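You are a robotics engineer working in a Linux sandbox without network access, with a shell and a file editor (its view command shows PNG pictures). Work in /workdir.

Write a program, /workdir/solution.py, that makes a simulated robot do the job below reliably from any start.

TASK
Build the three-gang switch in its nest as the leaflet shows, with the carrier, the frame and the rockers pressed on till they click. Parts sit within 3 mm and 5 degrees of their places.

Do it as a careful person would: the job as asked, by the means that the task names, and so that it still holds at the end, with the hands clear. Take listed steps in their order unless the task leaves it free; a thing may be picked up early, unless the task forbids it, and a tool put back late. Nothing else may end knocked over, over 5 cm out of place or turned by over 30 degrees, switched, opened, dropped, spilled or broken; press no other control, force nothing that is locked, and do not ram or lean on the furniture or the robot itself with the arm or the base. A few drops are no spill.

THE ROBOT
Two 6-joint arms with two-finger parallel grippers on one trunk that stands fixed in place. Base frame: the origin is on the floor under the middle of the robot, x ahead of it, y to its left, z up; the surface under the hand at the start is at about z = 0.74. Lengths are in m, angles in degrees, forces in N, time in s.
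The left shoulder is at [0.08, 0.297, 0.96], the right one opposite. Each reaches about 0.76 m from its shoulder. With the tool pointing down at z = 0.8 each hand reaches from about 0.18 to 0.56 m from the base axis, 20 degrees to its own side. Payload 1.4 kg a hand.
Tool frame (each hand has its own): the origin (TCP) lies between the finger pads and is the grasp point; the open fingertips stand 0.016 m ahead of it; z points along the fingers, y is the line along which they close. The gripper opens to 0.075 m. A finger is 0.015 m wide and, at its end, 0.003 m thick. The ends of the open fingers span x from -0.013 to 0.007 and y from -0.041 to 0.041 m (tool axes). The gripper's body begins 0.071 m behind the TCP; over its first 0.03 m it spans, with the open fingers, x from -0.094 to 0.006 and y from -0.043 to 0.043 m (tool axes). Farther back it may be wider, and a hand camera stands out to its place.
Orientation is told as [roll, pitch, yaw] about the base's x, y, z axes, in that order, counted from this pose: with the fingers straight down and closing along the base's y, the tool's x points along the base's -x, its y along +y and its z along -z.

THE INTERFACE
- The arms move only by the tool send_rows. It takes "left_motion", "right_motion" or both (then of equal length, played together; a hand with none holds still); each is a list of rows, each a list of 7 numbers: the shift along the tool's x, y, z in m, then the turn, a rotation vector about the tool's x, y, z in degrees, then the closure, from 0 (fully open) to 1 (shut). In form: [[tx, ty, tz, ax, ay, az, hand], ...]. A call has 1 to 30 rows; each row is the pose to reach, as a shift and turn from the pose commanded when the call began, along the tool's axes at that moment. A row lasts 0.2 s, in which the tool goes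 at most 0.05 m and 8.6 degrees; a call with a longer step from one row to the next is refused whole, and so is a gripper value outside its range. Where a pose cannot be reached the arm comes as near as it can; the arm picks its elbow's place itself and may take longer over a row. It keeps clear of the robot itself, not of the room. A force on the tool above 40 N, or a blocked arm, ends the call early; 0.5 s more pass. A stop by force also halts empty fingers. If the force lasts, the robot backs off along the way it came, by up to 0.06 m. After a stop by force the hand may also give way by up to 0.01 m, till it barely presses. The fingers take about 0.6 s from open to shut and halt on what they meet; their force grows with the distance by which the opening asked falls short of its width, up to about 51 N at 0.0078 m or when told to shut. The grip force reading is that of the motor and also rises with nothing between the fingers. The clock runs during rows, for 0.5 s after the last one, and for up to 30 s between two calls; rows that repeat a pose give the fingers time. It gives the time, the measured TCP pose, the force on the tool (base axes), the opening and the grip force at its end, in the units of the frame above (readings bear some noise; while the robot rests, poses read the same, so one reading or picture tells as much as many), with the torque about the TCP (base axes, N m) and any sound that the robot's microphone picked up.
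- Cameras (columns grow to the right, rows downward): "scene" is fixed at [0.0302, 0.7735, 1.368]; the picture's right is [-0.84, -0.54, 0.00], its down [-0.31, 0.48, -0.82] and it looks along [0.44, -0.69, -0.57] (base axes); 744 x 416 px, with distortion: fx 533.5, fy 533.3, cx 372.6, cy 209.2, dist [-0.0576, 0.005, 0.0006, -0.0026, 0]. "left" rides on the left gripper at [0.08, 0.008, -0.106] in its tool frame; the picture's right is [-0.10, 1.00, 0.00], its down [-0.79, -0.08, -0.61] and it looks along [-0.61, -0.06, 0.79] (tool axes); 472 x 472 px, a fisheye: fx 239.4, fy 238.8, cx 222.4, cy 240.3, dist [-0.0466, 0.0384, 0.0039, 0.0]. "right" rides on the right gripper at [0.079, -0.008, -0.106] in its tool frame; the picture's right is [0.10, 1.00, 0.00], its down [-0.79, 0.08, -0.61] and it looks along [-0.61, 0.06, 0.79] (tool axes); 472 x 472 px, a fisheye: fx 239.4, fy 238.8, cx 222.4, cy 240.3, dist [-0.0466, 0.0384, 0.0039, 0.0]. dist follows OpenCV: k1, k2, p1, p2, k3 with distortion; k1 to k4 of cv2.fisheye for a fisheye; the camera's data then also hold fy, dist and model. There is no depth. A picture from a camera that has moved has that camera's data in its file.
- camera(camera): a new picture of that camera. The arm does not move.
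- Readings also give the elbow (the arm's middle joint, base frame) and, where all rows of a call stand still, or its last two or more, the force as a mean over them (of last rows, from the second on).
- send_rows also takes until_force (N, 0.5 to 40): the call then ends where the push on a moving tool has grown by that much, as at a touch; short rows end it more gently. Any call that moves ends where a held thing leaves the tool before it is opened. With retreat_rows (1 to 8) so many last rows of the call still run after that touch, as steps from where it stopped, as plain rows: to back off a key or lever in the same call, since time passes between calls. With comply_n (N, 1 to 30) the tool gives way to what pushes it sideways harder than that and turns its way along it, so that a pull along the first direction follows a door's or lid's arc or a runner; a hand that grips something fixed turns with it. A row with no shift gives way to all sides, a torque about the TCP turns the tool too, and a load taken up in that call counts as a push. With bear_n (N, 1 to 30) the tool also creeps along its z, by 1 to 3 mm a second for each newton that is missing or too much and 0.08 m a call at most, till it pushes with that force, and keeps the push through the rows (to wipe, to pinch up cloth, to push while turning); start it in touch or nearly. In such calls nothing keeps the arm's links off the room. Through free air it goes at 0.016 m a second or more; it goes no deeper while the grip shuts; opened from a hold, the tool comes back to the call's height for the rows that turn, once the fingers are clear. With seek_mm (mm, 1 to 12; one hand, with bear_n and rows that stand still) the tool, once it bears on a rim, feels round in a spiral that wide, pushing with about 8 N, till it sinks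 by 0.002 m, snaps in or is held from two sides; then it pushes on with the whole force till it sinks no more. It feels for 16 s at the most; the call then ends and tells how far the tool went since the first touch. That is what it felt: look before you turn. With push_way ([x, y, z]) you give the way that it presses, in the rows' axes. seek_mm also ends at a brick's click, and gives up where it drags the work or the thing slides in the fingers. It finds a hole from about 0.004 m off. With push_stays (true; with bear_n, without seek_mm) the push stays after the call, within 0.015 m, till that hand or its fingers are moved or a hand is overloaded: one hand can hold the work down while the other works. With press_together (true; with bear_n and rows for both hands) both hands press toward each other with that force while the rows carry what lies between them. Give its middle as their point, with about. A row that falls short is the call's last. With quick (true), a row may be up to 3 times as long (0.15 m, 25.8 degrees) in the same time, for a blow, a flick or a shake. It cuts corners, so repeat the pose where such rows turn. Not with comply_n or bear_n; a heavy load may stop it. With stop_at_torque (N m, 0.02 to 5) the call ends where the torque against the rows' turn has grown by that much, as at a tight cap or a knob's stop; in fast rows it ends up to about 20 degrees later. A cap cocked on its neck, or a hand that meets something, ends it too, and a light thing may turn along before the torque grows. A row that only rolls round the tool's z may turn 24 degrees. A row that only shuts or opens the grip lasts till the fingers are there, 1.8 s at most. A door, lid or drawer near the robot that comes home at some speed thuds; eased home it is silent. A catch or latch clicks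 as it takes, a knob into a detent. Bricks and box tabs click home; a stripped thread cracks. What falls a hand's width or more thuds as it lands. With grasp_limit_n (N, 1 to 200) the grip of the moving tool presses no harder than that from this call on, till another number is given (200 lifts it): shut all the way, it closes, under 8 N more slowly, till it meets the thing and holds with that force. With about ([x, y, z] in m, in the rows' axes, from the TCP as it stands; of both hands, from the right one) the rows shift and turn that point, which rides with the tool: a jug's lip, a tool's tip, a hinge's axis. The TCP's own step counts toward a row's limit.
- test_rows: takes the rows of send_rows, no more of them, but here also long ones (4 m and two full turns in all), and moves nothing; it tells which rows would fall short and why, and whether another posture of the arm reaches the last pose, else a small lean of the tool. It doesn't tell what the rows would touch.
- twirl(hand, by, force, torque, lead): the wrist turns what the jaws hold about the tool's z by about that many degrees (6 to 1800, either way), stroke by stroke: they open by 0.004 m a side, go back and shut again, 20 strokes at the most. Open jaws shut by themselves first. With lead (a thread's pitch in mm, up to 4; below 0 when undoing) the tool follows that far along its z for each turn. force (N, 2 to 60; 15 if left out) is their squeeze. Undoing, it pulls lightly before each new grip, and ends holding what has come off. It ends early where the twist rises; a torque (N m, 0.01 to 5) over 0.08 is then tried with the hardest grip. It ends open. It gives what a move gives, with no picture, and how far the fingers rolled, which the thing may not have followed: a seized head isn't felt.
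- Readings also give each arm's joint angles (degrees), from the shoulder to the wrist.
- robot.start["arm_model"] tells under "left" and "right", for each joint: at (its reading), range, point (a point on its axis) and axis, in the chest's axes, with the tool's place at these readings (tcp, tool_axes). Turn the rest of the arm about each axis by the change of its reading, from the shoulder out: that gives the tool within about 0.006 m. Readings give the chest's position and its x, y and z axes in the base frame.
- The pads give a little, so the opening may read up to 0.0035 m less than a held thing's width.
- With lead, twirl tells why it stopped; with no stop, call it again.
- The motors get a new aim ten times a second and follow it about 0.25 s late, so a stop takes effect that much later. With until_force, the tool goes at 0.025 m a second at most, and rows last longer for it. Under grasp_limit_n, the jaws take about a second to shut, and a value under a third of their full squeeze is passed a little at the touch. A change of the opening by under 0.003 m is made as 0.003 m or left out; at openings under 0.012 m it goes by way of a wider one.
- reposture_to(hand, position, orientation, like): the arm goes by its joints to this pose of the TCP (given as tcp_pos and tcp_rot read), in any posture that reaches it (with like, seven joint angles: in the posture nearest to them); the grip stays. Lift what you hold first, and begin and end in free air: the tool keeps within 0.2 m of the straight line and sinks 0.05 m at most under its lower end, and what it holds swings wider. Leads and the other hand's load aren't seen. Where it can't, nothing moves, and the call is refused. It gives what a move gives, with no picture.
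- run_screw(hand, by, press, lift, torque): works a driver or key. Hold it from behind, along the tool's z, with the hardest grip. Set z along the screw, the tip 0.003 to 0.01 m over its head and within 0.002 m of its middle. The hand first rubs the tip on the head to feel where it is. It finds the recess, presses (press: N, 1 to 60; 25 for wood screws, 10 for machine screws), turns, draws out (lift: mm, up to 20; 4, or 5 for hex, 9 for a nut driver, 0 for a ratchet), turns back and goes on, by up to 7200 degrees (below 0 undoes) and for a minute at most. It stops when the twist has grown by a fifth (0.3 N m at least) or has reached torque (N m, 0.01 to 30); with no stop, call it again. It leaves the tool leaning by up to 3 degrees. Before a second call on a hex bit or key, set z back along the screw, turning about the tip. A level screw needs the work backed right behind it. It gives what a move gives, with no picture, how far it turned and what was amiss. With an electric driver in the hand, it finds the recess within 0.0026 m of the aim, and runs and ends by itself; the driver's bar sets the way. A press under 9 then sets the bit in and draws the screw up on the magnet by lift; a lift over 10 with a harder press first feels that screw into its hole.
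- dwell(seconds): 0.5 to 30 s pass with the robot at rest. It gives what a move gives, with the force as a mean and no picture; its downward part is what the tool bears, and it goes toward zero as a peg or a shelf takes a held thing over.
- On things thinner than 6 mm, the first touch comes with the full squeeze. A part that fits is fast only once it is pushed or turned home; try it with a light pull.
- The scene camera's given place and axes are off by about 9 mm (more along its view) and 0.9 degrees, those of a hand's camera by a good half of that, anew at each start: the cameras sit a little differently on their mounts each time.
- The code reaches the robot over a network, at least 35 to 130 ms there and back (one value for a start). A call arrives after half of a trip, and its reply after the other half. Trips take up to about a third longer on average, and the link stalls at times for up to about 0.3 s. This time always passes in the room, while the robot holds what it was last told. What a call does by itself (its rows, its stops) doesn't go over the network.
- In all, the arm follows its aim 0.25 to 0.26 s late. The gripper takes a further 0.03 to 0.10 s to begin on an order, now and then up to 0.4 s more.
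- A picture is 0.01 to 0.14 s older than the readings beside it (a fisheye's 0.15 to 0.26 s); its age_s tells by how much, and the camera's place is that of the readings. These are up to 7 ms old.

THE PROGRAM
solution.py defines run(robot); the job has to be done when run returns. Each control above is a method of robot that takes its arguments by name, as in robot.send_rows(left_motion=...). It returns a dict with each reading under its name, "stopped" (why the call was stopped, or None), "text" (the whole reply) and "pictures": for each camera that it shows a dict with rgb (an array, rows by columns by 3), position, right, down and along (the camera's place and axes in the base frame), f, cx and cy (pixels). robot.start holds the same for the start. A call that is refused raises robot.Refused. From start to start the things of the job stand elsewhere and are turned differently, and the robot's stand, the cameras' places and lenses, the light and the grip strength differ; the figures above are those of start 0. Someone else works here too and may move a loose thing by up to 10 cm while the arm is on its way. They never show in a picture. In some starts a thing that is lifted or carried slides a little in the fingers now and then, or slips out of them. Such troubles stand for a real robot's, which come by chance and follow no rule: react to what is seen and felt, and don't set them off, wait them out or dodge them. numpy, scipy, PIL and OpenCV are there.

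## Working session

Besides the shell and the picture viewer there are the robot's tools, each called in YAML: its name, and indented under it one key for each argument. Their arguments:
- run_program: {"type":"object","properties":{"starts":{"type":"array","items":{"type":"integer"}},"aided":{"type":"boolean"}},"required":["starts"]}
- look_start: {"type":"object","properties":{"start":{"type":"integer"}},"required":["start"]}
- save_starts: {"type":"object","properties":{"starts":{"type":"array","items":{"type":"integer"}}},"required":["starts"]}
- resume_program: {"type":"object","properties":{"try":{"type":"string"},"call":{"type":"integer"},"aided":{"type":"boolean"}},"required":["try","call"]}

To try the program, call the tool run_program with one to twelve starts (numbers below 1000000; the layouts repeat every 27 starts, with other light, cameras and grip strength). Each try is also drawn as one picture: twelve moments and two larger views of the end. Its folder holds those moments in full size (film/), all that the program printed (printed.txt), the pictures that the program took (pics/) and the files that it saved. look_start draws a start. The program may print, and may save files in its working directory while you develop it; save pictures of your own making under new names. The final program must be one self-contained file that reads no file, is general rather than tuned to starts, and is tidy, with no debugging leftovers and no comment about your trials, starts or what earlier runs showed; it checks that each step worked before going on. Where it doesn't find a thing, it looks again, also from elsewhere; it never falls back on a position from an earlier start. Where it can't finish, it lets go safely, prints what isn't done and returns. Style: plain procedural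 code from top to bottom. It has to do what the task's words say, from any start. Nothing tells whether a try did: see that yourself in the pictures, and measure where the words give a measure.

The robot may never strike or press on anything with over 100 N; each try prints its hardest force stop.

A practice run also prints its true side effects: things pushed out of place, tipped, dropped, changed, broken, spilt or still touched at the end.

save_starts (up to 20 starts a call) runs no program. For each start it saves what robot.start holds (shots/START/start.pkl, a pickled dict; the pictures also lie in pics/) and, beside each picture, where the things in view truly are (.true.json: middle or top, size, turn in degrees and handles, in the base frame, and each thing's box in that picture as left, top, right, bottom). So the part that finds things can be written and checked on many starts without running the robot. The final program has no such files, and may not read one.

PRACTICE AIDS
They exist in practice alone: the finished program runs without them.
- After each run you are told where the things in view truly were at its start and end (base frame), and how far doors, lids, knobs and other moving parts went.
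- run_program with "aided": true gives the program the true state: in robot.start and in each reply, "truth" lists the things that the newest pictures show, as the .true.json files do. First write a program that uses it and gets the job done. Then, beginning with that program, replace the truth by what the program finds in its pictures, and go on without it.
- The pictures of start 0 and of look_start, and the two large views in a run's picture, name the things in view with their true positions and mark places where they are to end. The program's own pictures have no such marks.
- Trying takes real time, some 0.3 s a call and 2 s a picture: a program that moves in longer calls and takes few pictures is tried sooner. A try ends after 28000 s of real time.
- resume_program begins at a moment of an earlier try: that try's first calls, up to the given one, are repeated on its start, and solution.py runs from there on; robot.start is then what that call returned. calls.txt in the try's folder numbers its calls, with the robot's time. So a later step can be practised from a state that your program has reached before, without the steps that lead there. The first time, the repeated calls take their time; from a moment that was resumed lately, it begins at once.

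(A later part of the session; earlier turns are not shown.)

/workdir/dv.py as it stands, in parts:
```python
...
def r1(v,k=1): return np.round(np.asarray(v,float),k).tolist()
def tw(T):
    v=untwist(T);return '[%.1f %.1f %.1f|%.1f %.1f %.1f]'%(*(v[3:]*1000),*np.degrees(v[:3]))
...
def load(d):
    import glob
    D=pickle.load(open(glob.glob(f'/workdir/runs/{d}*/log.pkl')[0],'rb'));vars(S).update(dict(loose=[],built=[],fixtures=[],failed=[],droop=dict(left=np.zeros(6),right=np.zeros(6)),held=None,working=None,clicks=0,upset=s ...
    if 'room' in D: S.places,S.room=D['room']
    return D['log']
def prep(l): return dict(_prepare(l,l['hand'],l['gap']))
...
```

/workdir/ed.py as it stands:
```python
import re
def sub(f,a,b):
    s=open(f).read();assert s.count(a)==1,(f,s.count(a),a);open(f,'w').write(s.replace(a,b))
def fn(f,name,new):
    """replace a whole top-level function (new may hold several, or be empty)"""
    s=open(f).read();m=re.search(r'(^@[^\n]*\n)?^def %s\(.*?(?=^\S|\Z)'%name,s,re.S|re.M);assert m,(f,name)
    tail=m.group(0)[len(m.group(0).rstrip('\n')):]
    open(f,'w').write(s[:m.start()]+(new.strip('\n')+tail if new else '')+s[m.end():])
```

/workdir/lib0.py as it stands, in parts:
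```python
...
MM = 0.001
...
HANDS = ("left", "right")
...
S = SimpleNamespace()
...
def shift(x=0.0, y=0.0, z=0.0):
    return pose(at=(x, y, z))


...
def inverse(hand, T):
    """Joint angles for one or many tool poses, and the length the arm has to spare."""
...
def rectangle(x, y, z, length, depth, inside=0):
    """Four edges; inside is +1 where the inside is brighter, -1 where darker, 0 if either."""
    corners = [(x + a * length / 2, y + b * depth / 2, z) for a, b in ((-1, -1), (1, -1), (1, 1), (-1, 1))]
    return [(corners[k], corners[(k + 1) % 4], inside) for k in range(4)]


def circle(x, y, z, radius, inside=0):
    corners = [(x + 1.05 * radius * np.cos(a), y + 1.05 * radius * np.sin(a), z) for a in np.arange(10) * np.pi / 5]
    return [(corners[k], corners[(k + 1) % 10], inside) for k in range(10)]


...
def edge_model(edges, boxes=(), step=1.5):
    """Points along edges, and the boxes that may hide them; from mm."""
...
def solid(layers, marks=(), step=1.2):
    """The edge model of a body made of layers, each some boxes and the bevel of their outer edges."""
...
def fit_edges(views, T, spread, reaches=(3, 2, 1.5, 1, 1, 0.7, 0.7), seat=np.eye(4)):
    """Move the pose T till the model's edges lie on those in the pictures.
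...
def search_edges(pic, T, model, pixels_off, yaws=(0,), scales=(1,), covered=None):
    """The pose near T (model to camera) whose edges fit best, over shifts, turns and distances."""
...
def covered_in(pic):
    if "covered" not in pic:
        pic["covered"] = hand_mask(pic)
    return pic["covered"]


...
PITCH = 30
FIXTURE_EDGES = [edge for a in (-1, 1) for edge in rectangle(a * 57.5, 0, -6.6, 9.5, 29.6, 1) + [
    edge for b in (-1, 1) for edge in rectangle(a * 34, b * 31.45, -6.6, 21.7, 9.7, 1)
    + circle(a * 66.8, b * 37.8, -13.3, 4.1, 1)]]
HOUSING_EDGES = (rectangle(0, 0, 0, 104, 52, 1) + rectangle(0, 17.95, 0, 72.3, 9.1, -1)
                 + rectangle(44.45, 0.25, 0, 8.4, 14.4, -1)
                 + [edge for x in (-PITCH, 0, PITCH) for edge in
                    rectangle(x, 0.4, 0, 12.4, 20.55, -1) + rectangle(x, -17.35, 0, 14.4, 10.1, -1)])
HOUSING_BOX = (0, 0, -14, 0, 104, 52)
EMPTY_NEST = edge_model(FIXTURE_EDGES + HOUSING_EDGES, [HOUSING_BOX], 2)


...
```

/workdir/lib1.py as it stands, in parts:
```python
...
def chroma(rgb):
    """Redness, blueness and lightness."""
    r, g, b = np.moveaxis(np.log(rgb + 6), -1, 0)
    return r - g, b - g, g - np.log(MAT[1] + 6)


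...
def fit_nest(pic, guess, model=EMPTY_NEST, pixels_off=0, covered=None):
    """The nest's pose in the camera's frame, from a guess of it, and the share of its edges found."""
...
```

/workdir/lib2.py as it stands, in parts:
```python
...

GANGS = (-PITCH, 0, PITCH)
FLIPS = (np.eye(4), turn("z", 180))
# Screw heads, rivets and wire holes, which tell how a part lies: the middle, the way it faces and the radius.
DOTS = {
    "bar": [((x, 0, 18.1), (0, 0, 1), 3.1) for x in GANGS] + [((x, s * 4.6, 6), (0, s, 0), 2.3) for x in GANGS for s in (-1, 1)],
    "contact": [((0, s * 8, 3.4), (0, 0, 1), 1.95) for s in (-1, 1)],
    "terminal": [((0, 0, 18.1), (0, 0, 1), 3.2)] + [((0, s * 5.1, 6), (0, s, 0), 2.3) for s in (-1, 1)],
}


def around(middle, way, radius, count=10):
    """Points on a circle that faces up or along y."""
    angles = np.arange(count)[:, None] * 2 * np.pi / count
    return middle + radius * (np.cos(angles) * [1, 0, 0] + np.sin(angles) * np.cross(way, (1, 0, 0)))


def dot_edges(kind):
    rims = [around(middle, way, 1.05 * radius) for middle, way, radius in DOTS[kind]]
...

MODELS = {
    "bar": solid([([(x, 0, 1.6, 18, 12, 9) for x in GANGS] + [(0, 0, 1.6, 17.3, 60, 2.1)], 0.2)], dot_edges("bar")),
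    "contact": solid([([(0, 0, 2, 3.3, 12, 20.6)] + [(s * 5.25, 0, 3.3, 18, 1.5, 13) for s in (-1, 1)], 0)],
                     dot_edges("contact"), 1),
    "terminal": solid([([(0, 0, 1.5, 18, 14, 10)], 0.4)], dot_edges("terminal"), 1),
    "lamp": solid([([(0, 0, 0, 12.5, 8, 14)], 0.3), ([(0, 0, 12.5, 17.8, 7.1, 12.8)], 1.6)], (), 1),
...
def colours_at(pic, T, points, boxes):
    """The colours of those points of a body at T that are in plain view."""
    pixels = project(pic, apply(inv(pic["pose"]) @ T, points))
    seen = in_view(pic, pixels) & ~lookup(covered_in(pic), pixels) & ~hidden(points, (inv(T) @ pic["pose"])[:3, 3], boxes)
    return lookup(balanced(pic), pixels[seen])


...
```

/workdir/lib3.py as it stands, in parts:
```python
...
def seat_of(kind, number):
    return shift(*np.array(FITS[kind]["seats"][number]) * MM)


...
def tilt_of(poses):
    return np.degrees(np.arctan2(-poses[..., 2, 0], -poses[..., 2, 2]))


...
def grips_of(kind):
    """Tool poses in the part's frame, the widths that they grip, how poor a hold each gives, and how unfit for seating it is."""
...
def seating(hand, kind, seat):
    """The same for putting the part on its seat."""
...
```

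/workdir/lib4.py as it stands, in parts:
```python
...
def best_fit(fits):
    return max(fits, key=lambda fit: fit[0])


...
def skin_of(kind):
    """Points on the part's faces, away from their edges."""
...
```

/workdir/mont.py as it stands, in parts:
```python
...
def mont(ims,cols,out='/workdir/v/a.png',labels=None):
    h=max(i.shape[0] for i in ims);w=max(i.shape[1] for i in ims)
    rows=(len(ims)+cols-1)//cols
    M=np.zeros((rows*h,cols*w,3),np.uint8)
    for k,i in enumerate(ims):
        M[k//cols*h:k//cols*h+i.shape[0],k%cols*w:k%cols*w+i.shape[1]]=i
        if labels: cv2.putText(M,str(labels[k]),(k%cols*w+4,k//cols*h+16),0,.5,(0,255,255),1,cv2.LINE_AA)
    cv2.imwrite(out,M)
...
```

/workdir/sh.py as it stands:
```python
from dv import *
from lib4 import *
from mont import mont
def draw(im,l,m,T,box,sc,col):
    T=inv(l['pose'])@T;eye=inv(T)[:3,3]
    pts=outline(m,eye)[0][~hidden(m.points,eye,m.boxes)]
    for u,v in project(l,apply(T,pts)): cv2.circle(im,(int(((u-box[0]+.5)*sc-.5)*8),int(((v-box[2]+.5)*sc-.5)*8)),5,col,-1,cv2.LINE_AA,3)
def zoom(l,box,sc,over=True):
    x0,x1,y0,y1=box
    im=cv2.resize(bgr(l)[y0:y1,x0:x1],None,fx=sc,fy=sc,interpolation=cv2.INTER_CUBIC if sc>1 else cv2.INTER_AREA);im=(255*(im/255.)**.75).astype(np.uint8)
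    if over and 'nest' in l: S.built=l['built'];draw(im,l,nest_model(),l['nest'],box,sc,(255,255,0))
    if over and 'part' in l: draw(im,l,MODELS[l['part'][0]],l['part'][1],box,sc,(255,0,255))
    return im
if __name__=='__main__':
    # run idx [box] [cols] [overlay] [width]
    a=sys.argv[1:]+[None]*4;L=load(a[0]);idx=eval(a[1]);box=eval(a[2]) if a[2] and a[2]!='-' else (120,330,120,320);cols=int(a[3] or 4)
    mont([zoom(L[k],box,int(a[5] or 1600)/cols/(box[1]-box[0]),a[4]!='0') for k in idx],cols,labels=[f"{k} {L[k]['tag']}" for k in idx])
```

run_program:
  starts: [601,628,415,449]
  aided: true

```text
start 601: the program ran to its end; ended at 577 s after 218 calls; force stops 0; side effects: none; picture: runs/069_start601/film.png
truly, at the start (base frame, m): common bar middle [0.541, -0.176, 0.749], turned 13.0 degrees; neon lamp block middle [0.518, 0.325, 0.749], turned -22.0 degrees; screw terminal middle [0.568, 0.084, 0.749], turned 122.0 degrees; seesaw contact middle [0.487, 0.363, 0.749], turned 57.0 degrees; plunger toggle middle [0.348, -0.039, 0.753], turned 118.0 degrees; screw terminal middle [0.6, 0.28, 0.749], turned -100.0 degrees; seesaw contact middle [0.512, 0.208, 0.749], turned 93.0 degrees; plunger toggle middle [0.731, -0.028, 0.753], turned 124.0 degrees; screw terminal middle [0.669, 0.154, 0.749], turned -42.0 degrees; seesaw contact middle [0.602, 0.238, 0.749], turned -146.0 degrees; plunger toggle middle [0.395, -0.016, 0.753], turned 38.0 degrees; toggle carrier middle [0.521, 0.45, 0.749], turned -20.0 degrees; gold frame middle [0.56, -0.274, 0.744], turned -128.0 degrees; white rocker middle [0.475, -0.114, 0.746], turned 173.0 degrees; white rocker middle [0.434, 0.063, 0.746], turned -49.0 degrees; white rocker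 middle [0.494, 0.116, 0.746], turned 8.0 degrees
truly, at the end (base frame, m): common bar middle [0.371, -0.155, 0.749], turned 107.0 degrees; neon lamp block middle [0.518, 0.325, 0.749], turned -22.0 degrees; screw terminal middle [0.568, 0.084, 0.749], turned 122.0 degrees; seesaw contact middle [0.487, 0.363, 0.749], turned 57.0 degrees; plunger toggle middle [0.348, -0.039, 0.753], turned 118.0 degrees; screw terminal middle [0.6, 0.28, 0.749], turned -100.0 degrees; seesaw contact middle [0.512, 0.208, 0.749], turned 93.0 degrees; plunger toggle middle [0.731, -0.028, 0.753], turned 124.0 degrees; screw terminal middle [0.669, 0.154, 0.749], turned -42.0 degrees; seesaw contact middle [0.602, 0.238, 0.749], turned -146.0 degrees; plunger toggle middle [0.395, -0.016, 0.753], turned 38.0 degrees; toggle carrier middle [0.521, 0.45, 0.749], turned -20.0 degrees; gold frame middle [0.56, -0.274, 0.744], turned -128.0 degrees; white rocker middle [0.475, -0.114, 0.746], turned 173.0 degrees; white rocker middle [0.434, 0.063, 0.746], turned -49.0 degrees; white rocker middle [0.494, 0.116, 0.746], turned 8.0 degrees
12.3 r sk0 way 0 tilt 48 tip [5.3, 0.0, 15.0] 
  42 bias [0 0] away y+1 [-1.0, 19.0, 1.0] t0 y0 [-2.4 1.8 1.7|0.9 0.3 -0.2] 
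  44 bias [-3  1] away y+1 [-1.0, 19.0, 0.0] t0 y0 [-2.6 1.2 0.3|0.0 -0.2 -0.1] 
  46 bias [3 1] away y+1 [-1.0, 20.0, 1.0] t1 y0 [-2.8 2.1 0.5|0.5 1.3 -0.4] 
11.9 r sk0 way 180 tilt -33 tip [5.3, -0.0, 13.5] 
  55 bias [0 0] away y+1 [-1.0, 19.0, 1.0] t1 y0 [-0.7 0.4 1.8|2.5 1.1 0.6] 
  57 bias [-3 -1] away y+1 [-1.0, 19.0, 1.0] t2 y0 [-0.9 -0.1 1.6|0.3 0.2 0.4] 
nest not seen
  59 bias [ 3 -1] away y+1 [3.0, 16.0, 17.0] t2 y0 [1.2 -7.6 18.5|-0.9 -1.7 -0.1] 
11.8 r sk0 way 180 tilt -33 tip [5.3, -0.0, 13.5] 
nest not seen
  68 bias [0 0] away y+1 [2.0, 13.0, 17.0] t0 y0 [-3.2 -3.3 14.5|-0.1 -1.0 -0.1] 
nest not seen
  70 bias [-3  1] away y+1 [3.0, 10.0, 17.0] t0 y0 [-6.4 -2.4 14.6|-0.6 -0.9 -0.1] 
nest not seen
  72 bias [ 0 -1] away y+1 [5.0, 12.0, 17.0] t0 y0 [-4.3 -5.9 15.1|-0.7 -0.4 -0.3] 
housing moved? [0.2, 0.12]
Not built in: bar 1, contact 1, contact 2, contact 3, terminal 1, terminal 2, terminal 3, lamp 1, carrier 1, toggle 1, toggle 2, toggle 3, frame 1, rocker 1, rocker 2, rocker 3

start 628: the program ran to its end; ended at 799 s after 286 calls; force stops 4, the hardest at 40 N; side effects: none; picture: runs/069_start628/film.png
truly, at the start (base frame, m): common bar middle [0.541, -0.176, 0.749], turned 13.0 degrees; neon lamp block middle [0.518, 0.325, 0.749], turned -22.0 degrees; screw terminal middle [0.568, 0.084, 0.749], turned 122.0 degrees; seesaw contact middle [0.487, 0.363, 0.749], turned 57.0 degrees; plunger toggle middle [0.348, -0.039, 0.753], turned 118.0 degrees; screw terminal middle [0.6, 0.28, 0.749], turned -100.0 degrees; seesaw contact middle [0.512, 0.208, 0.749], turned 93.0 degrees; plunger toggle middle [0.731, -0.028, 0.753], turned 124.0 degrees; screw terminal middle [0.669, 0.154, 0.749], turned -42.0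 degrees; seesaw contact middle [0.602, 0.238, 0.749], turned -146.0 degrees; plunger toggle middle [0.395, -0.016, 0.753], turned 38.0 degrees; toggle carrier middle [0.521, 0.45, 0.749], turned -20.0 degrees; gold frame middle [0.56, -0.274, 0.744], turned -128.0 degrees; white rocker middle [0.475, -0.114, 0.746], turned 173.0 degrees; white rocker middle [0.434, 0.063, 0.746], turned -49.0 degrees; white rocker middle [0.494, 0.116, 0.746], turned 8.0 degrees
truly, at the end (base frame, m): common bar middle [0.372, -0.152, 0.749], turned 107.0 degrees; neon lamp block middle [0.518, 0.325, 0.749], turned -22.0 degrees; screw terminal middle [0.568, 0.084, 0.749], turned 122.0 degrees; seesaw contact middle [0.487, 0.363, 0.749], turned 57.0 degrees; plunger toggle middle [0.348, -0.039, 0.753], turned 118.0 degrees; screw terminal middle [0.6, 0.28, 0.749], turned -100.0 degrees; seesaw contact middle [0.512, 0.208, 0.749], turned 93.0 degrees; plunger toggle middle [0.731, -0.028, 0.753], turned 124.0 degrees; screw terminal middle [0.669, 0.154, 0.749], turned -42.0 degrees; seesaw contact middle [0.602, 0.238, 0.749], turned -146.0 degrees; plunger toggle middle [0.395, -0.016, 0.753], turned 38.0 degrees; toggle carrier middle [0.521, 0.45, 0.749], turned -20.0 degrees; gold frame middle [0.56, -0.274, 0.744], turned -128.0 degrees; white rocker middle [0.475, -0.114, 0.746], turned 173.0 degrees; white rocker middle [0.434, 0.063, 0.746], turned -49.0 degrees; white rocker middle [0.494, 0.116, 0.746], turned 8.0 degrees
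11.8 r sk0 way 0 tilt 45 tip [5.3, 0.0, 15.0] 
  42 bias [0 0] away y+1 [-1.0, 19.0, 2.0] t2 y0 [-1.2 0.6 1.2|0.5 0.3 0.1] 
  44 bias [3 0] away y+1 [5.0, 13.0, 10.0] t1 y-2 [-9.7 -5.3 8.5|-0.6 0.6 -1.1] 
  46 bias [3 0] away y+1 [0.0, 20.0, 3.0] t1 y-1 [-2.3 -0.2 0.8|0.1 0.7 -0.4] 
11.0 r sk0 way 180 tilt -30 tip [5.3, -0.0, 13.5] 
  55 bias [0 0] away y+1 [5.0, 13.0, 11.0] t1 y-1 [-5.1 -7.1 15.1|-0.1 -4.1 -1.0] STOP
  57 bias [3 1] away y+1 [6.0, 18.0, 10.0] t1 y-1 [-2.2 -6.5 11.7|-2.0 -1.7 -0.9] 
  59 bias [ 0 -1] away y+1 [5.0, 10.0, 12.0] t3 y-1 [-9.7 -5.5 13.4|-1.7 1.6 -0.7] 
11.0 r sk0 way 180 tilt -30 tip [5.3, -0.0, 13.5] 
  68 bias [0 0] away y+1 [-2.0, 19.0, 1.0] t2 y0 [3.3 -13.3 6.5|-2.3 -1.3 -0.3] 
  70 bias [-3 -1] away y+1 [-1.0, 22.0, 19.0] t2 y0 [2.3 0.2 21.4|0.0 -7.1 0.1] STOP
  72 bias [ 0 -1] away y+1 [6.0, 12.0, 10.0] t1 y-1 [-8.7 -8.0 13.0|-2.0 -0.8 -0.9] 
11.0 r sk0 way 180 tilt -30 tip [5.3, -0.0, 13.5] 
  81 bias [0 0] away y+1 [-1.0, 6.0, 6.0] t9 y-1 [-14.7 1.5 4.1|1.2 1.1 -1.0] 
  83 bias [-3  0] away y+1 [4.0, 8.0, 13.0] t5 y-1 [-12.1 -3.0 10.1|1.6 -1.4 -0.9] 
  85 bias [3 0] away y+1 [9.0, 17.0, 13.0] t5 y-1 [-2.5 -10.3 12.4|-1.3 -0.8 -0.7] 
Not built in: bar 1, contact 1, contact 2, contact 3, terminal 1, terminal 2, terminal 3, lamp 1, carrier 1, toggle 1, toggle 2, toggle 3, frame 1, rocker 1, rocker 2, rocker 3

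start 415: the program ran to its end; ended at 685 s after 259 calls; force stops 0; side effects: none; picture: runs/069_start415/film.png
truly, at the start (base frame, m): common bar middle [0.527, 0.095, 0.749], turned 73.0 degrees; neon lamp block middle [0.646, 0.279, 0.749], turned 164.0 degrees; screw terminal middle [0.588, 0.291, 0.749], turned -17.0 degrees; seesaw contact middle [0.351, -0.134, 0.749], turned 30.0 degrees; plunger toggle middle [0.376, -0.069, 0.753], turned 161.0 degrees; screw terminal middle [0.5, 0.261, 0.749], turned 109.0 degrees; seesaw contact middle [0.479, 0.042, 0.749], turned 30.0 degrees; plunger toggle middle [0.393, -0.257, 0.753], turned 139.0 degrees; screw terminal middle [0.597, 0.067, 0.749], turned 168.0 degrees; seesaw contact middle [0.385, 0.176, 0.749], turned -59.0 degrees; plunger toggle middle [0.539, -0.187, 0.753], turned 156.0 degrees; toggle carrier middle [0.663, 0.129, 0.749], turned -99.0 degrees; gold frame middle [0.559, -0.489, 0.752], turned -106.0 degrees; white rocker middle [0.682, -0.041, 0.746], turned -41.0 degrees; white rocker middle [0.609, -0.079, 0.746], turned 127.0 degrees; white rocker middle [0.471, -0.255, 0.746], turned 69.0 degrees
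truly, at the end (base frame, m): common bar middle [0.384, 0.034, 0.749], turned 43.0 degrees; neon lamp block middle [0.646, 0.279, 0.749], turned 164.0 degrees; screw terminal middle [0.588, 0.291, 0.749], turned -17.0 degrees; seesaw contact middle [0.351, -0.134, 0.749], turned 30.0 degrees; plunger toggle middle [0.376, -0.069, 0.753], turned 161.0 degrees; screw terminal middle [0.5, 0.261, 0.749], turned 109.0 degrees; seesaw contact middle [0.479, 0.042, 0.749], turned 30.0 degrees; plunger toggle middle [0.393, -0.257, 0.753], turned 139.0 degrees; screw terminal middle [0.597, 0.067, 0.749], turned 168.0 degrees; seesaw contact middle [0.385, 0.176, 0.749], turned -59.0 degrees; plunger toggle middle [0.539, -0.187, 0.753], turned 156.0 degrees; toggle carrier middle [0.663, 0.129, 0.749], turned -99.0 degrees; gold frame middle [0.559, -0.489, 0.752], turned -106.0 degrees; white rocker middle [0.682, -0.041, 0.746], turned -41.0 degrees; white rocker middle [0.609, -0.079, 0.746], turned 127.0 degrees; white rocker middle [0.471, -0.255, 0.746], turned 69.0 degrees
9.1 r sk0 way 0 tilt 36 tip [2.7, 0.0, 13.5] 
  43 bias [0 0] away y+1 [0.0, -11.0, 7.0] t0 y0 [3.7 0.8 5.5|-0.2 -0.8 0.4] 
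  45 bias [ 3 -1] away y+1 [0.0, -11.0, 7.0] t1 y0 [3.6 0.9 5.3|-0.4 -0.2 0.2] 
  47 bias [ 3 -1] away y+1 [0.0, -11.0, 7.0] t1 y0 [3.7 0.7 5.3|-0.4 -0.1 0.1] 
3.0 r sk0 way 0 tilt 21 tip [2.7, 0.0, 12.0] 
  56 bias [0 0] away y+1 [0.0, -11.0, 4.0] t1 y0 [-1.3 0.3 4.1|-0.5 0.7 -0.1] 
  58 bias [3 0] away y+1 [0.0, -11.0, 4.0] t2 y0 [-1.7 0.1 4.0|-0.9 0.9 -0.3] 
  60 bias [ 3 -1] away y+1 [0.0, -11.0, 4.0] t3 y0 [-1.8 0.1 4.0|-0.9 1.2 -0.2] 
3.0 r sk0 way 0 tilt 21 tip [2.7, 0.0, 12.0] 
  69 bias [0 0] away y+1 [0.0, -11.0, 4.0] t3 y0 [-1.4 0.3 3.2|0.2 0.7 0.1] 
  71 bias [ 3 -1] away y+1 [0.0, -11.0, 4.0] t4 y0 [-0.2 0.5 3.5|-0.1 0.9 0.0] 
  73 bias [-3 -1] away y+1 [0.0, -11.0, 4.0] t4 y0 [-0.9 0.1 3.4|-0.0 0.3 0.4] 
3.0 r sk0 way 0 tilt 21 tip [2.7, 0.0, 12.0] 
  82 bias [0 0] away y+1 [0.0, -11.0, 3.0] t1 y0 [-0.4 0.8 2.3|-0.0 0.6 -0.0] 
  84 bias [-3  1] away y+1 [0.0, -11.0, 3.0] t2 y0 [-0.8 -0.1 2.8|-0.8 -0.2 0.2] 
  86 bias [ 3 -1] away y+1 [12.0, -22.0, 4.0] t5 y-1 [-12.3 -12.2 1.5|-1.1 1.9 -0.7] 
Not built in: bar 1, contact 1, contact 2, contact 3, terminal 1, terminal 2, terminal 3, lamp 1, carrier 1, toggle 1, toggle 2, toggle 3, frame 1, rocker 1, rocker 2, rocker 3

start 449: the program ran to its end; ended at 659 s after 260 calls; force stops 0; side effects: none; picture: runs/069_start449/film.png
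truly, at the start (base frame, m): common bar middle [0.318, 0.225, 0.749], turned 81.0 degrees; neon lamp block middle [0.592, 0.337, 0.749], turned -81.0 degrees; screw terminal middle [0.58, 0.241, 0.749], turned 105.0 degrees; seesaw contact middle [0.568, -0.196, 0.749], turned -85.0 degrees; plunger toggle middle [0.693, -0.197, 0.753], turned 62.0 degrees; screw terminal middle [0.422, 0.252, 0.749], turned 66.0 degrees; seesaw contact middle [0.538, 0.292, 0.749], turned 73.0 degrees; plunger toggle middle [0.515, -0.221, 0.753], turned -118.0 degrees; screw terminal middle [0.714, -0.1, 0.749], turned -89.0 degrees; seesaw contact middle [0.413, 0.114, 0.749], turned 37.0 degrees; plunger toggle middle [0.676, -0.397, 0.753], turned 23.0 degrees; toggle carrier middle [0.529, 0.175, 0.749], turned -170.0 degrees; gold frame middle [0.47, -0.311, 0.744], turned 8.0 degrees; white rocker middle [0.349, -0.198, 0.746], turned -159.0 degrees; white rocker middle [0.446, 0.048, 0.746], turned 126.0 degrees; white rocker middle [0.409, -0.459, 0.746], turned -93.0 degrees
truly, at the end (base frame, m): common bar middle [0.389, -0.079, 0.749], turned 30.0 degrees; neon lamp block middle [0.592, 0.337, 0.749], turned -81.0 degrees; screw terminal middle [0.58, 0.241, 0.749], turned 105.0 degrees; seesaw contact middle [0.568, -0.196, 0.749], turned -85.0 degrees; plunger toggle middle [0.693, -0.197, 0.753], turned 62.0 degrees; screw terminal middle [0.422, 0.252, 0.749], turned 66.0 degrees; seesaw contact middle [0.538, 0.292, 0.749], turned 73.0 degrees; plunger toggle middle [0.515, -0.221, 0.753], turned -118.0 degrees; screw terminal middle [0.714, -0.1, 0.749], turned -89.0 degrees; seesaw contact middle [0.413, 0.114, 0.749], turned 37.0 degrees; plunger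 toggle middle [0.676, -0.397, 0.753], turned 23.0 degrees; toggle carrier middle [0.529, 0.175, 0.749], turned -170.0 degrees; gold frame middle [0.47, -0.311, 0.744], turned 8.0 degrees; white rocker middle [0.349, -0.198, 0.746], turned -159.0 degrees; white rocker middle [0.446, 0.048, 0.746], turned 126.0 degrees; white rocker middle [0.409, -0.459, 0.746], turned -93.0 degrees
5.0 r sk0 way 0 tilt 24 tip [-5.3, 0.0, 12.0] 
  43 bias [0 0] away y+1 [-1.0, -1.0, 6.0] t1 y0 [2.3 0.8 2.9|0.3 -0.1 0.4] 
  45 bias [-3 -1] away y+1 [12.0, -22.0, 6.0] t6 y-1 [-18.9 -12.6 2.0|-1.2 2.2 -0.6] 
  47 bias [3 0] away y+1 [0.0, -4.0, 7.0] t5 y0 [-1.2 0.2 3.9|-0.6 1.3 -0.0] 
2.8 r sk0 way 0 tilt 18 tip [2.7, 0.0, 12.0] 
  56 bias [0 0] away y+1 [0.0, -1.0, 2.0] t1 y0 [-2.0 -0.1 2.5|-0.5 0.4 0.0] 
  58 bias [3 0] away y+1 [0.0, -1.0, 2.0] t1 y0 [-1.8 -0.2 2.5|-0.8 0.8 -0.3] 
  60 bias [0 0] away y+1 [0.0, -1.0, 2.0] t2 y0 [-2.1 -0.5 2.8|-1.1 0.7 0.2] 
2.8 r sk0 way 0 tilt 18 tip [2.7, 0.0, 12.0] 
  69 bias [0 0] away y+1 [0.0, -1.0, 2.0] t2 y0 [-2.9 -0.4 2.3|-0.1 0.5 0.1] 
  71 bias [ 0 -1] away y+1 [0.0, -1.0, 2.0] t4 y0 [-2.6 -0.3 2.7|-0.3 0.8 0.0] 
  73 bias [ 0 -1] away y+1 [0.0, -1.0, 2.0] t1 y0 [-1.8 -0.2 2.0|0.5 0.6 0.1] 
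2.8 r sk0 way 0 tilt 18 tip [2.7, 0.0, 12.0] 
  82 bias [0 0] away y+1 [-1.0, -1.0, 2.0] t1 y0 [-2.6 0.5 1.4|-0.2 0.4 -0.0] 
  84 bias [0 0] away y+1 [0.0, -1.0, 2.0] t1 y0 [-2.4 0.0 2.5|-0.8 0.3 -0.2] 
  86 bias [-3  0] away y+1 [0.0, -1.0, 2.0] t1 y0 [-2.5 0.3 2.0|-0.7 -0.1 -0.1] 
Not built in: bar 1, contact 1, contact 2, contact 3, terminal 1, terminal 2, terminal 3, lamp 1, carrier 1, toggle 1, toggle 2, toggle 3, frame 1, rocker 1, rocker 2, rocker 3
```

```bash
cd /workdir; grep -H 'PLAN bar' runs/0*/notes.txt | grep -E 'way -?90' | cut -c1-150 | head -20; cat > t65.py <<'P'
import dv
from lib5 import *
L=dv.load('069_start601');S.built=[];S.failed=[];S.held=None
print(S.nest[:3,3])
g=grips_of('bar')
for hand in HANDS:
  for flip in FLIPS:
    seat=S.nest@seat_of('bar',0)@flip
    c,extra=seating(hand,'bar',seat);tools=seat@g.poses;t=np.round(tilt_of(tools));sp=inverse(hand,tools)[1]
    ok=np.isfinite(c)
    for w in (0.009,0.072):
        m=ok&(abs(g.widths-w)<1e-4)
        out=[]
        for tt in np.unique(t[m]):
            i=np.nonzero(m&(t==tt))[0];tot=c[i]+g.costs[i]+extra(i);j=i[tot.argmin()]
            if np.isfinite(tot.min()): out.append('%d:%.0fmm/%.1f'%(tt,sp[j]*1000,tot.min()))
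        if out and flip is FLIPS[0]: print(hand,w,' '.join(out))
P
python t65.py
```

```text
runs/033_start84/notes.txt:84/36 PLAN bar 0 6.2 l sk0 way -90 tilt 33 tip [-0.0, -4.3, 12.0] -> [0.3, 0.04] 105 up 1.0
runs/035_start84/notes.txt:84/36 PLAN bar 0 6.2 l sk0 way -90 tilt 33 tip [-0.0, -4.3, 12.0] -> [0.42, 0.26] 30 up 1.0
runs/036_start84/notes.txt:84/36 PLAN bar 0 6.2 l sk0 way -90 tilt 33 tip [-0.0, -4.3, 12.0] -> [0.42, 0.26] 30 up 1.0
runs/040_start111/notes.txt:84/36 PLAN bar 0 6.3 l sk0 way -90 tilt 33 tip [-0.0, -4.3, 12.0] -> [0.3, 0.04] -30 up 1.0
runs/040_start115/notes.txt:84/36 PLAN bar 0 7.1 r sk0 way 90 tilt 30 tip [0.0, 4.3, 13.5] 
runs/040_start115/notes.txt:100/39 PLAN bar 0 7.1 r sk0 way -90 tilt 30 tip [-0.0, -4.3, 13.5] 
runs/041_start135/notes.txt:109/45 PLAN bar 0 23.3 l sk0 way -90 tilt 111 tip [0.0, 0.0, 12.0] -> [0.41, 0.18] -60 up 0.0
runs/041_start135/notes.txt:134/51 PLAN bar 0 19.5 l sk24 way 90 tilt 54 tip [-0.0, -4.3, 7.5] -> [0.42, 0.18] -60 up 1.0
runs/041_start135/notes.txt:147/54 PLAN bar 0 21.2 l sk24 way 90 tilt 54 tip [-0.0, -4.3, 7.5] -> [0.42, 0.18] -60 up 1.0
runs/041_start135/notes.txt:159/57 PLAN bar 0 22.7 l sk36 way 90 tilt 54 tip [-0.0, -4.3, 7.5] -> [0.42, 0.18] -60 up 1.0
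runs/041_start135/notes.txt:172/60 PLAN bar 0 24.2 l sk36 way 90 tilt 54 tip [-0.0, -4.3, 7.5] -> [0.42, 0.18] -60 up 1.0
runs/041_start136/notes.txt:132/51 PLAN bar 0 19.4 l sk-36 way -90 tilt -36 tip [-0.0, -4.3, 7.5] -> [0.46, 0.28] -15 up 1.0
runs/041_start136/notes.txt:153/56 PLAN bar 0 19.9 l sk-24 way 90 tilt 54 tip [-0.0, -4.3, 7.5] -> [0.38, 0.06] -90 up 1.0
runs/041_start136/notes.txt:167/59 PLAN bar 0 19.2 l sk0 way 90 tilt 54 tip [-0.0, -4.3, 7.5] -> [0.38, 0.06] -90 up 1.0
runs/041_start142/notes.txt:139/51 PLAN bar 0 17.2 r sk0 way -90 tilt -24 tip [0.0, 2.2, 7.5] -> [0.42, -0.24] -165 up 1.0
runs/041_start142/notes.txt:154/53 PLAN bar 0 22.4 r sk0 way -90 tilt 138 tip [-0.0, -2.2, 15.0] -> [0.36, -0.17] 0 up 0.0
runs/041_start142/notes.txt:169/55 PLAN bar 0 17.6 r sk0 way -90 tilt -6 tip [0.0, 2.2, 6.0] -> [0.36, -0.16] 150 up 1.0
runs/041_start143/notes.txt:136/53 PLAN bar 0 18.4 r sk-36 way -90 tilt -36 tip [-0.0, -4.3, 7.5] -> [0.32, -0.04] 30 up 1.0
runs/041_start143/notes.txt:160/58 PLAN bar 0 19.9 r sk-36 way -90 tilt -36 tip [-0.0, -4.3, 7.5] -> [0.32, -0.04] 30 up 1.0
runs/041_start143/notes.txt:181/63 PLAN bar 0 22.3 r sk-24 way -90 tilt -36 tip [-0.0, -4.3, 7.5] -> [0.32, -0.04] 30 up 1.0
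[ 0.56950725 -0.03650675  0.764     ]
left 0.009 57:5mm/33.4 60:8mm/25.0 63:8mm/17.1
left 0.072 36:7mm/21.4 39:14mm/19.5 42:23mm/19.8 45:33mm/20.2 48:43mm/20.9 51:52mm/21.5 54:61mm/22.4 57:69mm/23.3 60:77mm/24.2 63:84mm/25.6
right 0.009 -48:22mm/25.3 -45:19mm/15.3 -42:17mm/13.2 -39:14mm/12.2 -36:11mm/11.4 -33:9mm/10.9 -30:7mm/11.1 -27:5mm/13.7 -24:6mm/19.7 -21:5mm/24.8 39:5mm/23.1 42:8mm/19.6 45:7mm/12.1 48:11mm/11.5 51:16mm/11.9 54:20mm/12.6 57:24mm/13.5 60:28mm/14.3 63:32mm/15.8
right 0.072 24:6mm/19.6 27:12mm/15.8 30:20mm/17.3 33:31mm/18.0 36:42mm/18.4 39:53mm/18.9 42:62mm/19.4 45:73mm/20.0 48:82mm/20.7 51:92mm/21.5 54:101mm/22.3 57:109mm/23.2 60:117mm/24.2 63:124mm/25.6
```

```bash
cd /workdir; grep -v ' offer ' runs/040_start115/notes.txt | awk -F/ '$1>=84 && $1<=130' | cut -c1-170; for r in 041_start142 049_start196 055_start304 061_start412 063_start439 063_start466 063_start493 063_start520; do ./ev.sh $r all | grep -E '^bar0' | cut -c1-260; done
```

```text
84/36 close bar 0.79 [0.533, -0.197] up 1.0 [0.0, 0.003, -0.0]
84/36 PLAN bar 0 7.1 r sk0 way 90 tilt 30 tip [0.0, 4.3, 13.5] 
87/37 pre 0.81 [1.1 -0.5 -1.4|0.0 -0.1 -0.1]
100/39 rests [0.83, 0.31, 0.67]
100/39 close bar 0.79 [0.535, -0.194] up 1.0 [-0.001, 0.001, 0.001]
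100/39 PLAN bar 0 7.1 r sk0 way -90 tilt 30 tip [-0.0, -4.3, 13.5] 
103/40 pre 0.89 [0.8 -0.9 -0.8|-0.0 0.1 -0.1]
116/42 rests [0.8, 0.31, 0.64]
116/42 close bar 0.76 [0.534, -0.193] up 1.0 [-0.002, -0.001, 0.001]
116/42 PLAN bar 0 8.2 r sk0 way 0 tilt 42 tip [-24.7, 0.0, 13.5] 
118/43 pre 0.84 [0.8 1.7 -0.5|0.5 0.4 0.3]
122/43 off [-1.0, 0.1, 0.8] jump [0.0, 0.1, -0.1] w -1.2
123/44 shut 0.74 [1.9 -0.2 -0.3|0.1 0.1 0.2]
127/45 held 0.66 0.65 0.73 [0.1 -0.0 0.2|-0.0 -0.2 -0.0] 
127/45 nest 0.74
130/46 nest 0.73
130/46 miss [-5.5 0.4 0.5|0.4 0.8 -0.7]
bar0 89/38 c.82 [8.5r t48] p.85 w-1.2 s.77 LOST@100/40 SURVEY[] c.80 [10.0r t48] p.83 w-1.2 s.62 f1 =0.3
bar0 89/38 c.86 [8.2r t48] p.92 w-1.2 s.55 f7 =inf FOUND1.01@137/55 [32.0r t-138>] w-1.2 s.53 laid@154/57 c.81^-0.0 [20.5r t60>] p.80 c.81^0.0 c.82^-0.0 [21.1l t-48>] p.87 w-1.2 s.76 laid@191/67 c.81 c.81 [9.9r t45] p.87 w-1.2 s.64 f1 =0.1
bar0 89/38 c.78 [11.9r t45] p.84 w-1.2 s.70 f2 !stopped in row 2 (right hand): the for@112/43 =0.2
bar0 89/38 c.82 [12.0r t45] p.86 w-1.2 s.74 f1 !stopped in row 6 (right hand): the hel@109/42 =-0.3
bar0 89/38 c.77 [12.1r t48] p.89 w-1.0 s.75 f2 !stopped in row 6 (right hand): the hel@112/43 =-0.0
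```

```bash
cd /workdir
python - <<'P'
from ed import *
sub('lib0.py','''FIXTURE_EDGES = [edge for a in (-1, 1) for edge in rectangle(a * 57.5, 0, -6.6, 9.5, 29.6, 1) + [
    edge for b in (-1, 1) for edge in rectangle(a * 34, b * 31.45, -6.6, 21.7, 9.7, 1)
    + circle(a * 66.8, b * 37.8, -13.3, 4.1, 1)]]
HOUSING_EDGES = (rectangle(0, 0, 0, 104, 52, 1) + rectangle(0, 17.95, 0, 72.3, 9.1, -1)
                 + rectangle(44.45, 0.25, 0, 8.4, 14.4, -1)
                 + [edge for x in (-PITCH, 0, PITCH) for edge in
                    rectangle(x, 0.4, 0, 12.4, 20.55, -1) + rectangle(x, -17.35, 0, 14.4, 10.1, -1)])
HOUSING_BOX = (0, 0, -14, 0, 104, 52)
EMPTY_NEST = edge_model(FIXTURE_EDGES + HOUSING_EDGES, [HOUSING_BOX], 2)
''','''GANGS = (-PITCH, 0, PITCH)
QUARTERS = list(itertools.product((-1, 1), repeat=2))
POSTS = [(a * 57.5, 0, -14, -6.6, 9.5, 29.6) for a in (-1, 1)] + [(a * 34, b * 31.45, -14, -6.6, 21.7, 9.7) for a, b in QUARTERS]
POCKETS = ([(0, 17.95, 72.3, 9.1), (44.45, 0.25, 8.4, 14.4)] + [(x, 0.4, 12.4, 20.55) for x in GANGS]
           + [(x, -17.35, 14.4, 10.1) for x in GANGS])
FIXTURE_EDGES = ([edge for x, y, _, high, length, depth in POSTS for edge in rectangle(x, y, high, length, depth, 1)]
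                 + [edge for a, b in QUARTERS for edge in circle(a * 66.8, b * 37.8, -13.3, 4.1, 1)])


def pocket_edges(z):
    return [edge for x, y, length, depth in POCKETS for edge in rectangle(x, y, z, length, depth, -1)]


HOUSING_BOX = (0, 0, -14, 0, 104, 52)
BARE_NEST = edge_model(FIXTURE_EDGES, (), 2)
EMPTY_NEST = edge_model(FIXTURE_EDGES + rectangle(0, 0, 0, 104, 52, 1) + pocket_edges(0), [HOUSING_BOX], 2)
''')
sub('lib2.py','GANGS = (-PITCH, 0, PITCH)\nFLIPS','FLIPS')
sub('lib2.py','MODELS = {\n','MODELS = {\n    "housing": solid([([(0, 0, 0, 14, 104, 52)], 0.3)], pocket_edges(14.05), 2),\n')
P
cat > t66.py <<'P'
import dv,time
from lib5 import *
from sh import *
def housing_in(pics):
    seat=shift(z=-14*MM);model=MODELS['housing'];views=[(pic,pic['pose'],model,covered_in(pic)) for pic in pics]
    guesses=[S.nest@seat]+[pic['pose']@search_edges(pic,inv(pic['pose'])@S.nest@shift(z=5*MM)@seat,model,50,range(-30,31,5),(1,),covered_in(pic)) for pic in pics]
    out=[]
    for T in guesses:
        T,sc=fit_edges(views,T,(8,8,4,5,5,6),(4,4,3,3,2,2,1.5,1,1,.7));out.append((sc,T))
        print('   %.2f'%sc,tw(inv(S.nest@seat)@T))
    return best_fit(out)
ims=[]
for run in('069_start601','069_start628','069_start415'):
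    L=dv.load(run);S.built=[]
    idx=[k for k,l in enumerate(L) if l['tag']=='nest_views']
    for a in idx[::2][-3:]:
        pics=[dv.prep(L[k]) for k in(a,a+1)];t=time.time()
        reg=[]
        for pic in pics:
            nest,sc=fit_nest(pic,inv(pic['pose'])@S.nest,BARE_NEST,12);print(run,a,'bare %.2f'%sc,tw(inv(S.nest)@pic['pose']@nest))
            reg.append(dict(pic,pose=S.nest@inv(nest)))
        sc,T=housing_in(reg);print('  t %.1f'%(time.time()-t))
        c=np.vstack([colours_at(p,T,skin_of('housing'),MODELS['housing'].boxes) for p in reg]);print('  chroma',[r1(np.percentile(x,[20,50,80]),2) for x in chroma(c)])
        if run=='069_start601':
            for p in reg: p['part']=('housing',T);p.pop('nest',None);ims.append(zoom(p,(80,370,30,320),1.7))
mont(ims,3)
P
python t66.py
```

```text
069_start601 48 bare 0.76 [0.5 -1.4 -0.9|-0.1 -0.2 -0.1]
069_start601 48 bare 0.76 [0.8 0.1 -0.4|0.1 -0.1 -0.1]
   0.78 [-0.6 0.1 0.1|-0.0 0.1 0.0]
   0.78 [-0.6 0.1 0.1|-0.0 0.1 0.0]
   0.78 [-0.6 0.1 0.1|-0.0 0.1 0.0]
  t 0.3
  chroma [[-0.07, -0.06, -0.04], [0.05, 0.06, 0.07], [-0.66, -0.11, 0.25]]
069_start601 61 bare 0.58 [0.5 -1.3 -0.8|-0.3 -0.0 0.2]
069_start601 61 bare 0.62 [1.0 0.5 -0.2|0.2 -0.0 -0.1]
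   0.23 [-4.9 0.5 -0.8|-10.4 -2.4 -1.3]
   0.81 [-7.8 3.9 7.1|9.3 3.4 6.3]
   0.81 [-7.8 3.9 7.1|9.3 3.4 6.3]
  t 0.3
  chroma [[-0.07, -0.06, -0.04], [0.04, 0.06, 0.07], [-0.76, -0.25, 0.21]]
069_start601 74 bare 0.61 [0.5 -0.6 -0.7|-0.1 -0.3 -0.1]
069_start601 74 bare 0.66 [0.6 0.7 -0.1|0.3 0.1 -0.2]
   0.18 [-1.8 0.7 -0.1|5.5 -1.8 0.7]
   0.82 [-18.2 5.0 7.3|-0.0 -0.0 8.3]
   0.50 [11.1 9.4 7.3|-0.0 0.6 8.6]
  t 0.3
  chroma [[-0.07, -0.06, -0.04], [0.05, 0.06, 0.07], [-0.63, -0.3, 0.21]]
069_start628 61 bare 0.74 [-5.5 7.9 6.7|0.9 0.5 0.1]
069_start628 61 bare 0.77 [-0.4 1.7 0.7|0.1 0.0 -0.1]
   0.79 [0.5 0.4 0.1|0.0 -0.1 -0.0]
   0.79 [0.5 0.4 0.1|0.0 -0.1 -0.0]
   0.79 [0.5 0.4 0.1|0.0 -0.1 -0.0]
  t 0.3
  chroma [[-0.06, -0.05, -0.04], [0.05, 0.06, 0.07], [-0.66, -0.12, 0.31]]
069_start628 74 bare 0.76 [-1.3 1.9 0.4|-0.1 -0.1 0.1]
069_start628 74 bare 0.75 [-0.4 1.2 0.3|0.1 0.1 -0.1]
   0.79 [-0.6 0.5 -0.0|0.0 0.1 0.2]
   0.79 [-0.6 0.5 -0.0|0.0 0.1 0.2]
   0.79 [-0.6 0.5 -0.0|0.0 0.1 0.2]
  t 0.3
  chroma [[-0.07, -0.06, -0.05], [0.05, 0.06, 0.07], [-0.65, -0.13, 0.31]]
069_start628 87 bare 0.78 [-1.1 1.0 -0.1|0.1 -0.1 0.1]
069_start628 87 bare 0.74 [-0.2 1.2 0.1|-0.0 0.0 -0.1]
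   0.79 [-0.4 -0.6 0.2|-0.0 0.1 0.0]
   0.79 [-0.4 -0.6 0.2|-0.0 0.1 0.0]
   0.79 [-0.4 -0.6 0.2|-0.0 0.1 0.0]
  t 0.3
  chroma [[-0.07, -0.05, -0.04], [0.05, 0.06, 0.07], [-0.64, -0.04, 0.3]]
069_start415 62 bare 0.78 [0.7 0.8 0.3|0.0 -0.0 -0.1]
069_start415 62 bare 0.78 [-1.9 -0.4 0.8|0.0 0.1 0.2]
   0.79 [0.4 0.4 0.1|0.1 0.1 0.1]
   0.79 [0.4 0.4 0.1|0.1 0.1 0.1]
   0.79 [0.4 0.4 0.1|0.1 0.1 0.1]
  t 0.3
  chroma [[-0.07, -0.05, -0.04], [0.05, 0.06, 0.07], [-0.62, -0.12, 0.28]]
069_start415 75 bare 0.80 [0.2 0.5 0.3|0.0 -0.0 -0.0]
069_start415 75 bare 0.77 [-1.7 -0.5 0.7|-0.0 0.0 0.2]
   0.79 [0.5 0.0 0.0|0.1 -0.0 0.1]
   0.79 [0.5 0.0 0.0|0.1 -0.0 0.1]
   0.79 [0.5 0.0 0.0|0.1 -0.0 0.1]
  t 0.3
  chroma [[-0.07, -0.05, -0.04], [0.05, 0.06, 0.07], [-0.61, -0.09, 0.29]]
069_start415 88 bare 0.82 [0.5 0.8 0.3|-0.1 0.0 -0.1]
069_start415 88 bare 0.76 [-1.8 -0.3 0.9|-0.0 -0.0 0.2]
   0.80 [-0.3 -0.6 0.0|0.2 0.1 0.0]
   0.80 [-0.3 -0.6 0.0|0.2 0.1 0.0]
   0.80 [-0.3 -0.6 0.0|0.2 0.1 0.0]
  t 0.3
  chroma [[-0.06, -0.05, -0.04], [0.05, 0.06, 0.07], [-0.61, -0.07, 0.29]]
```

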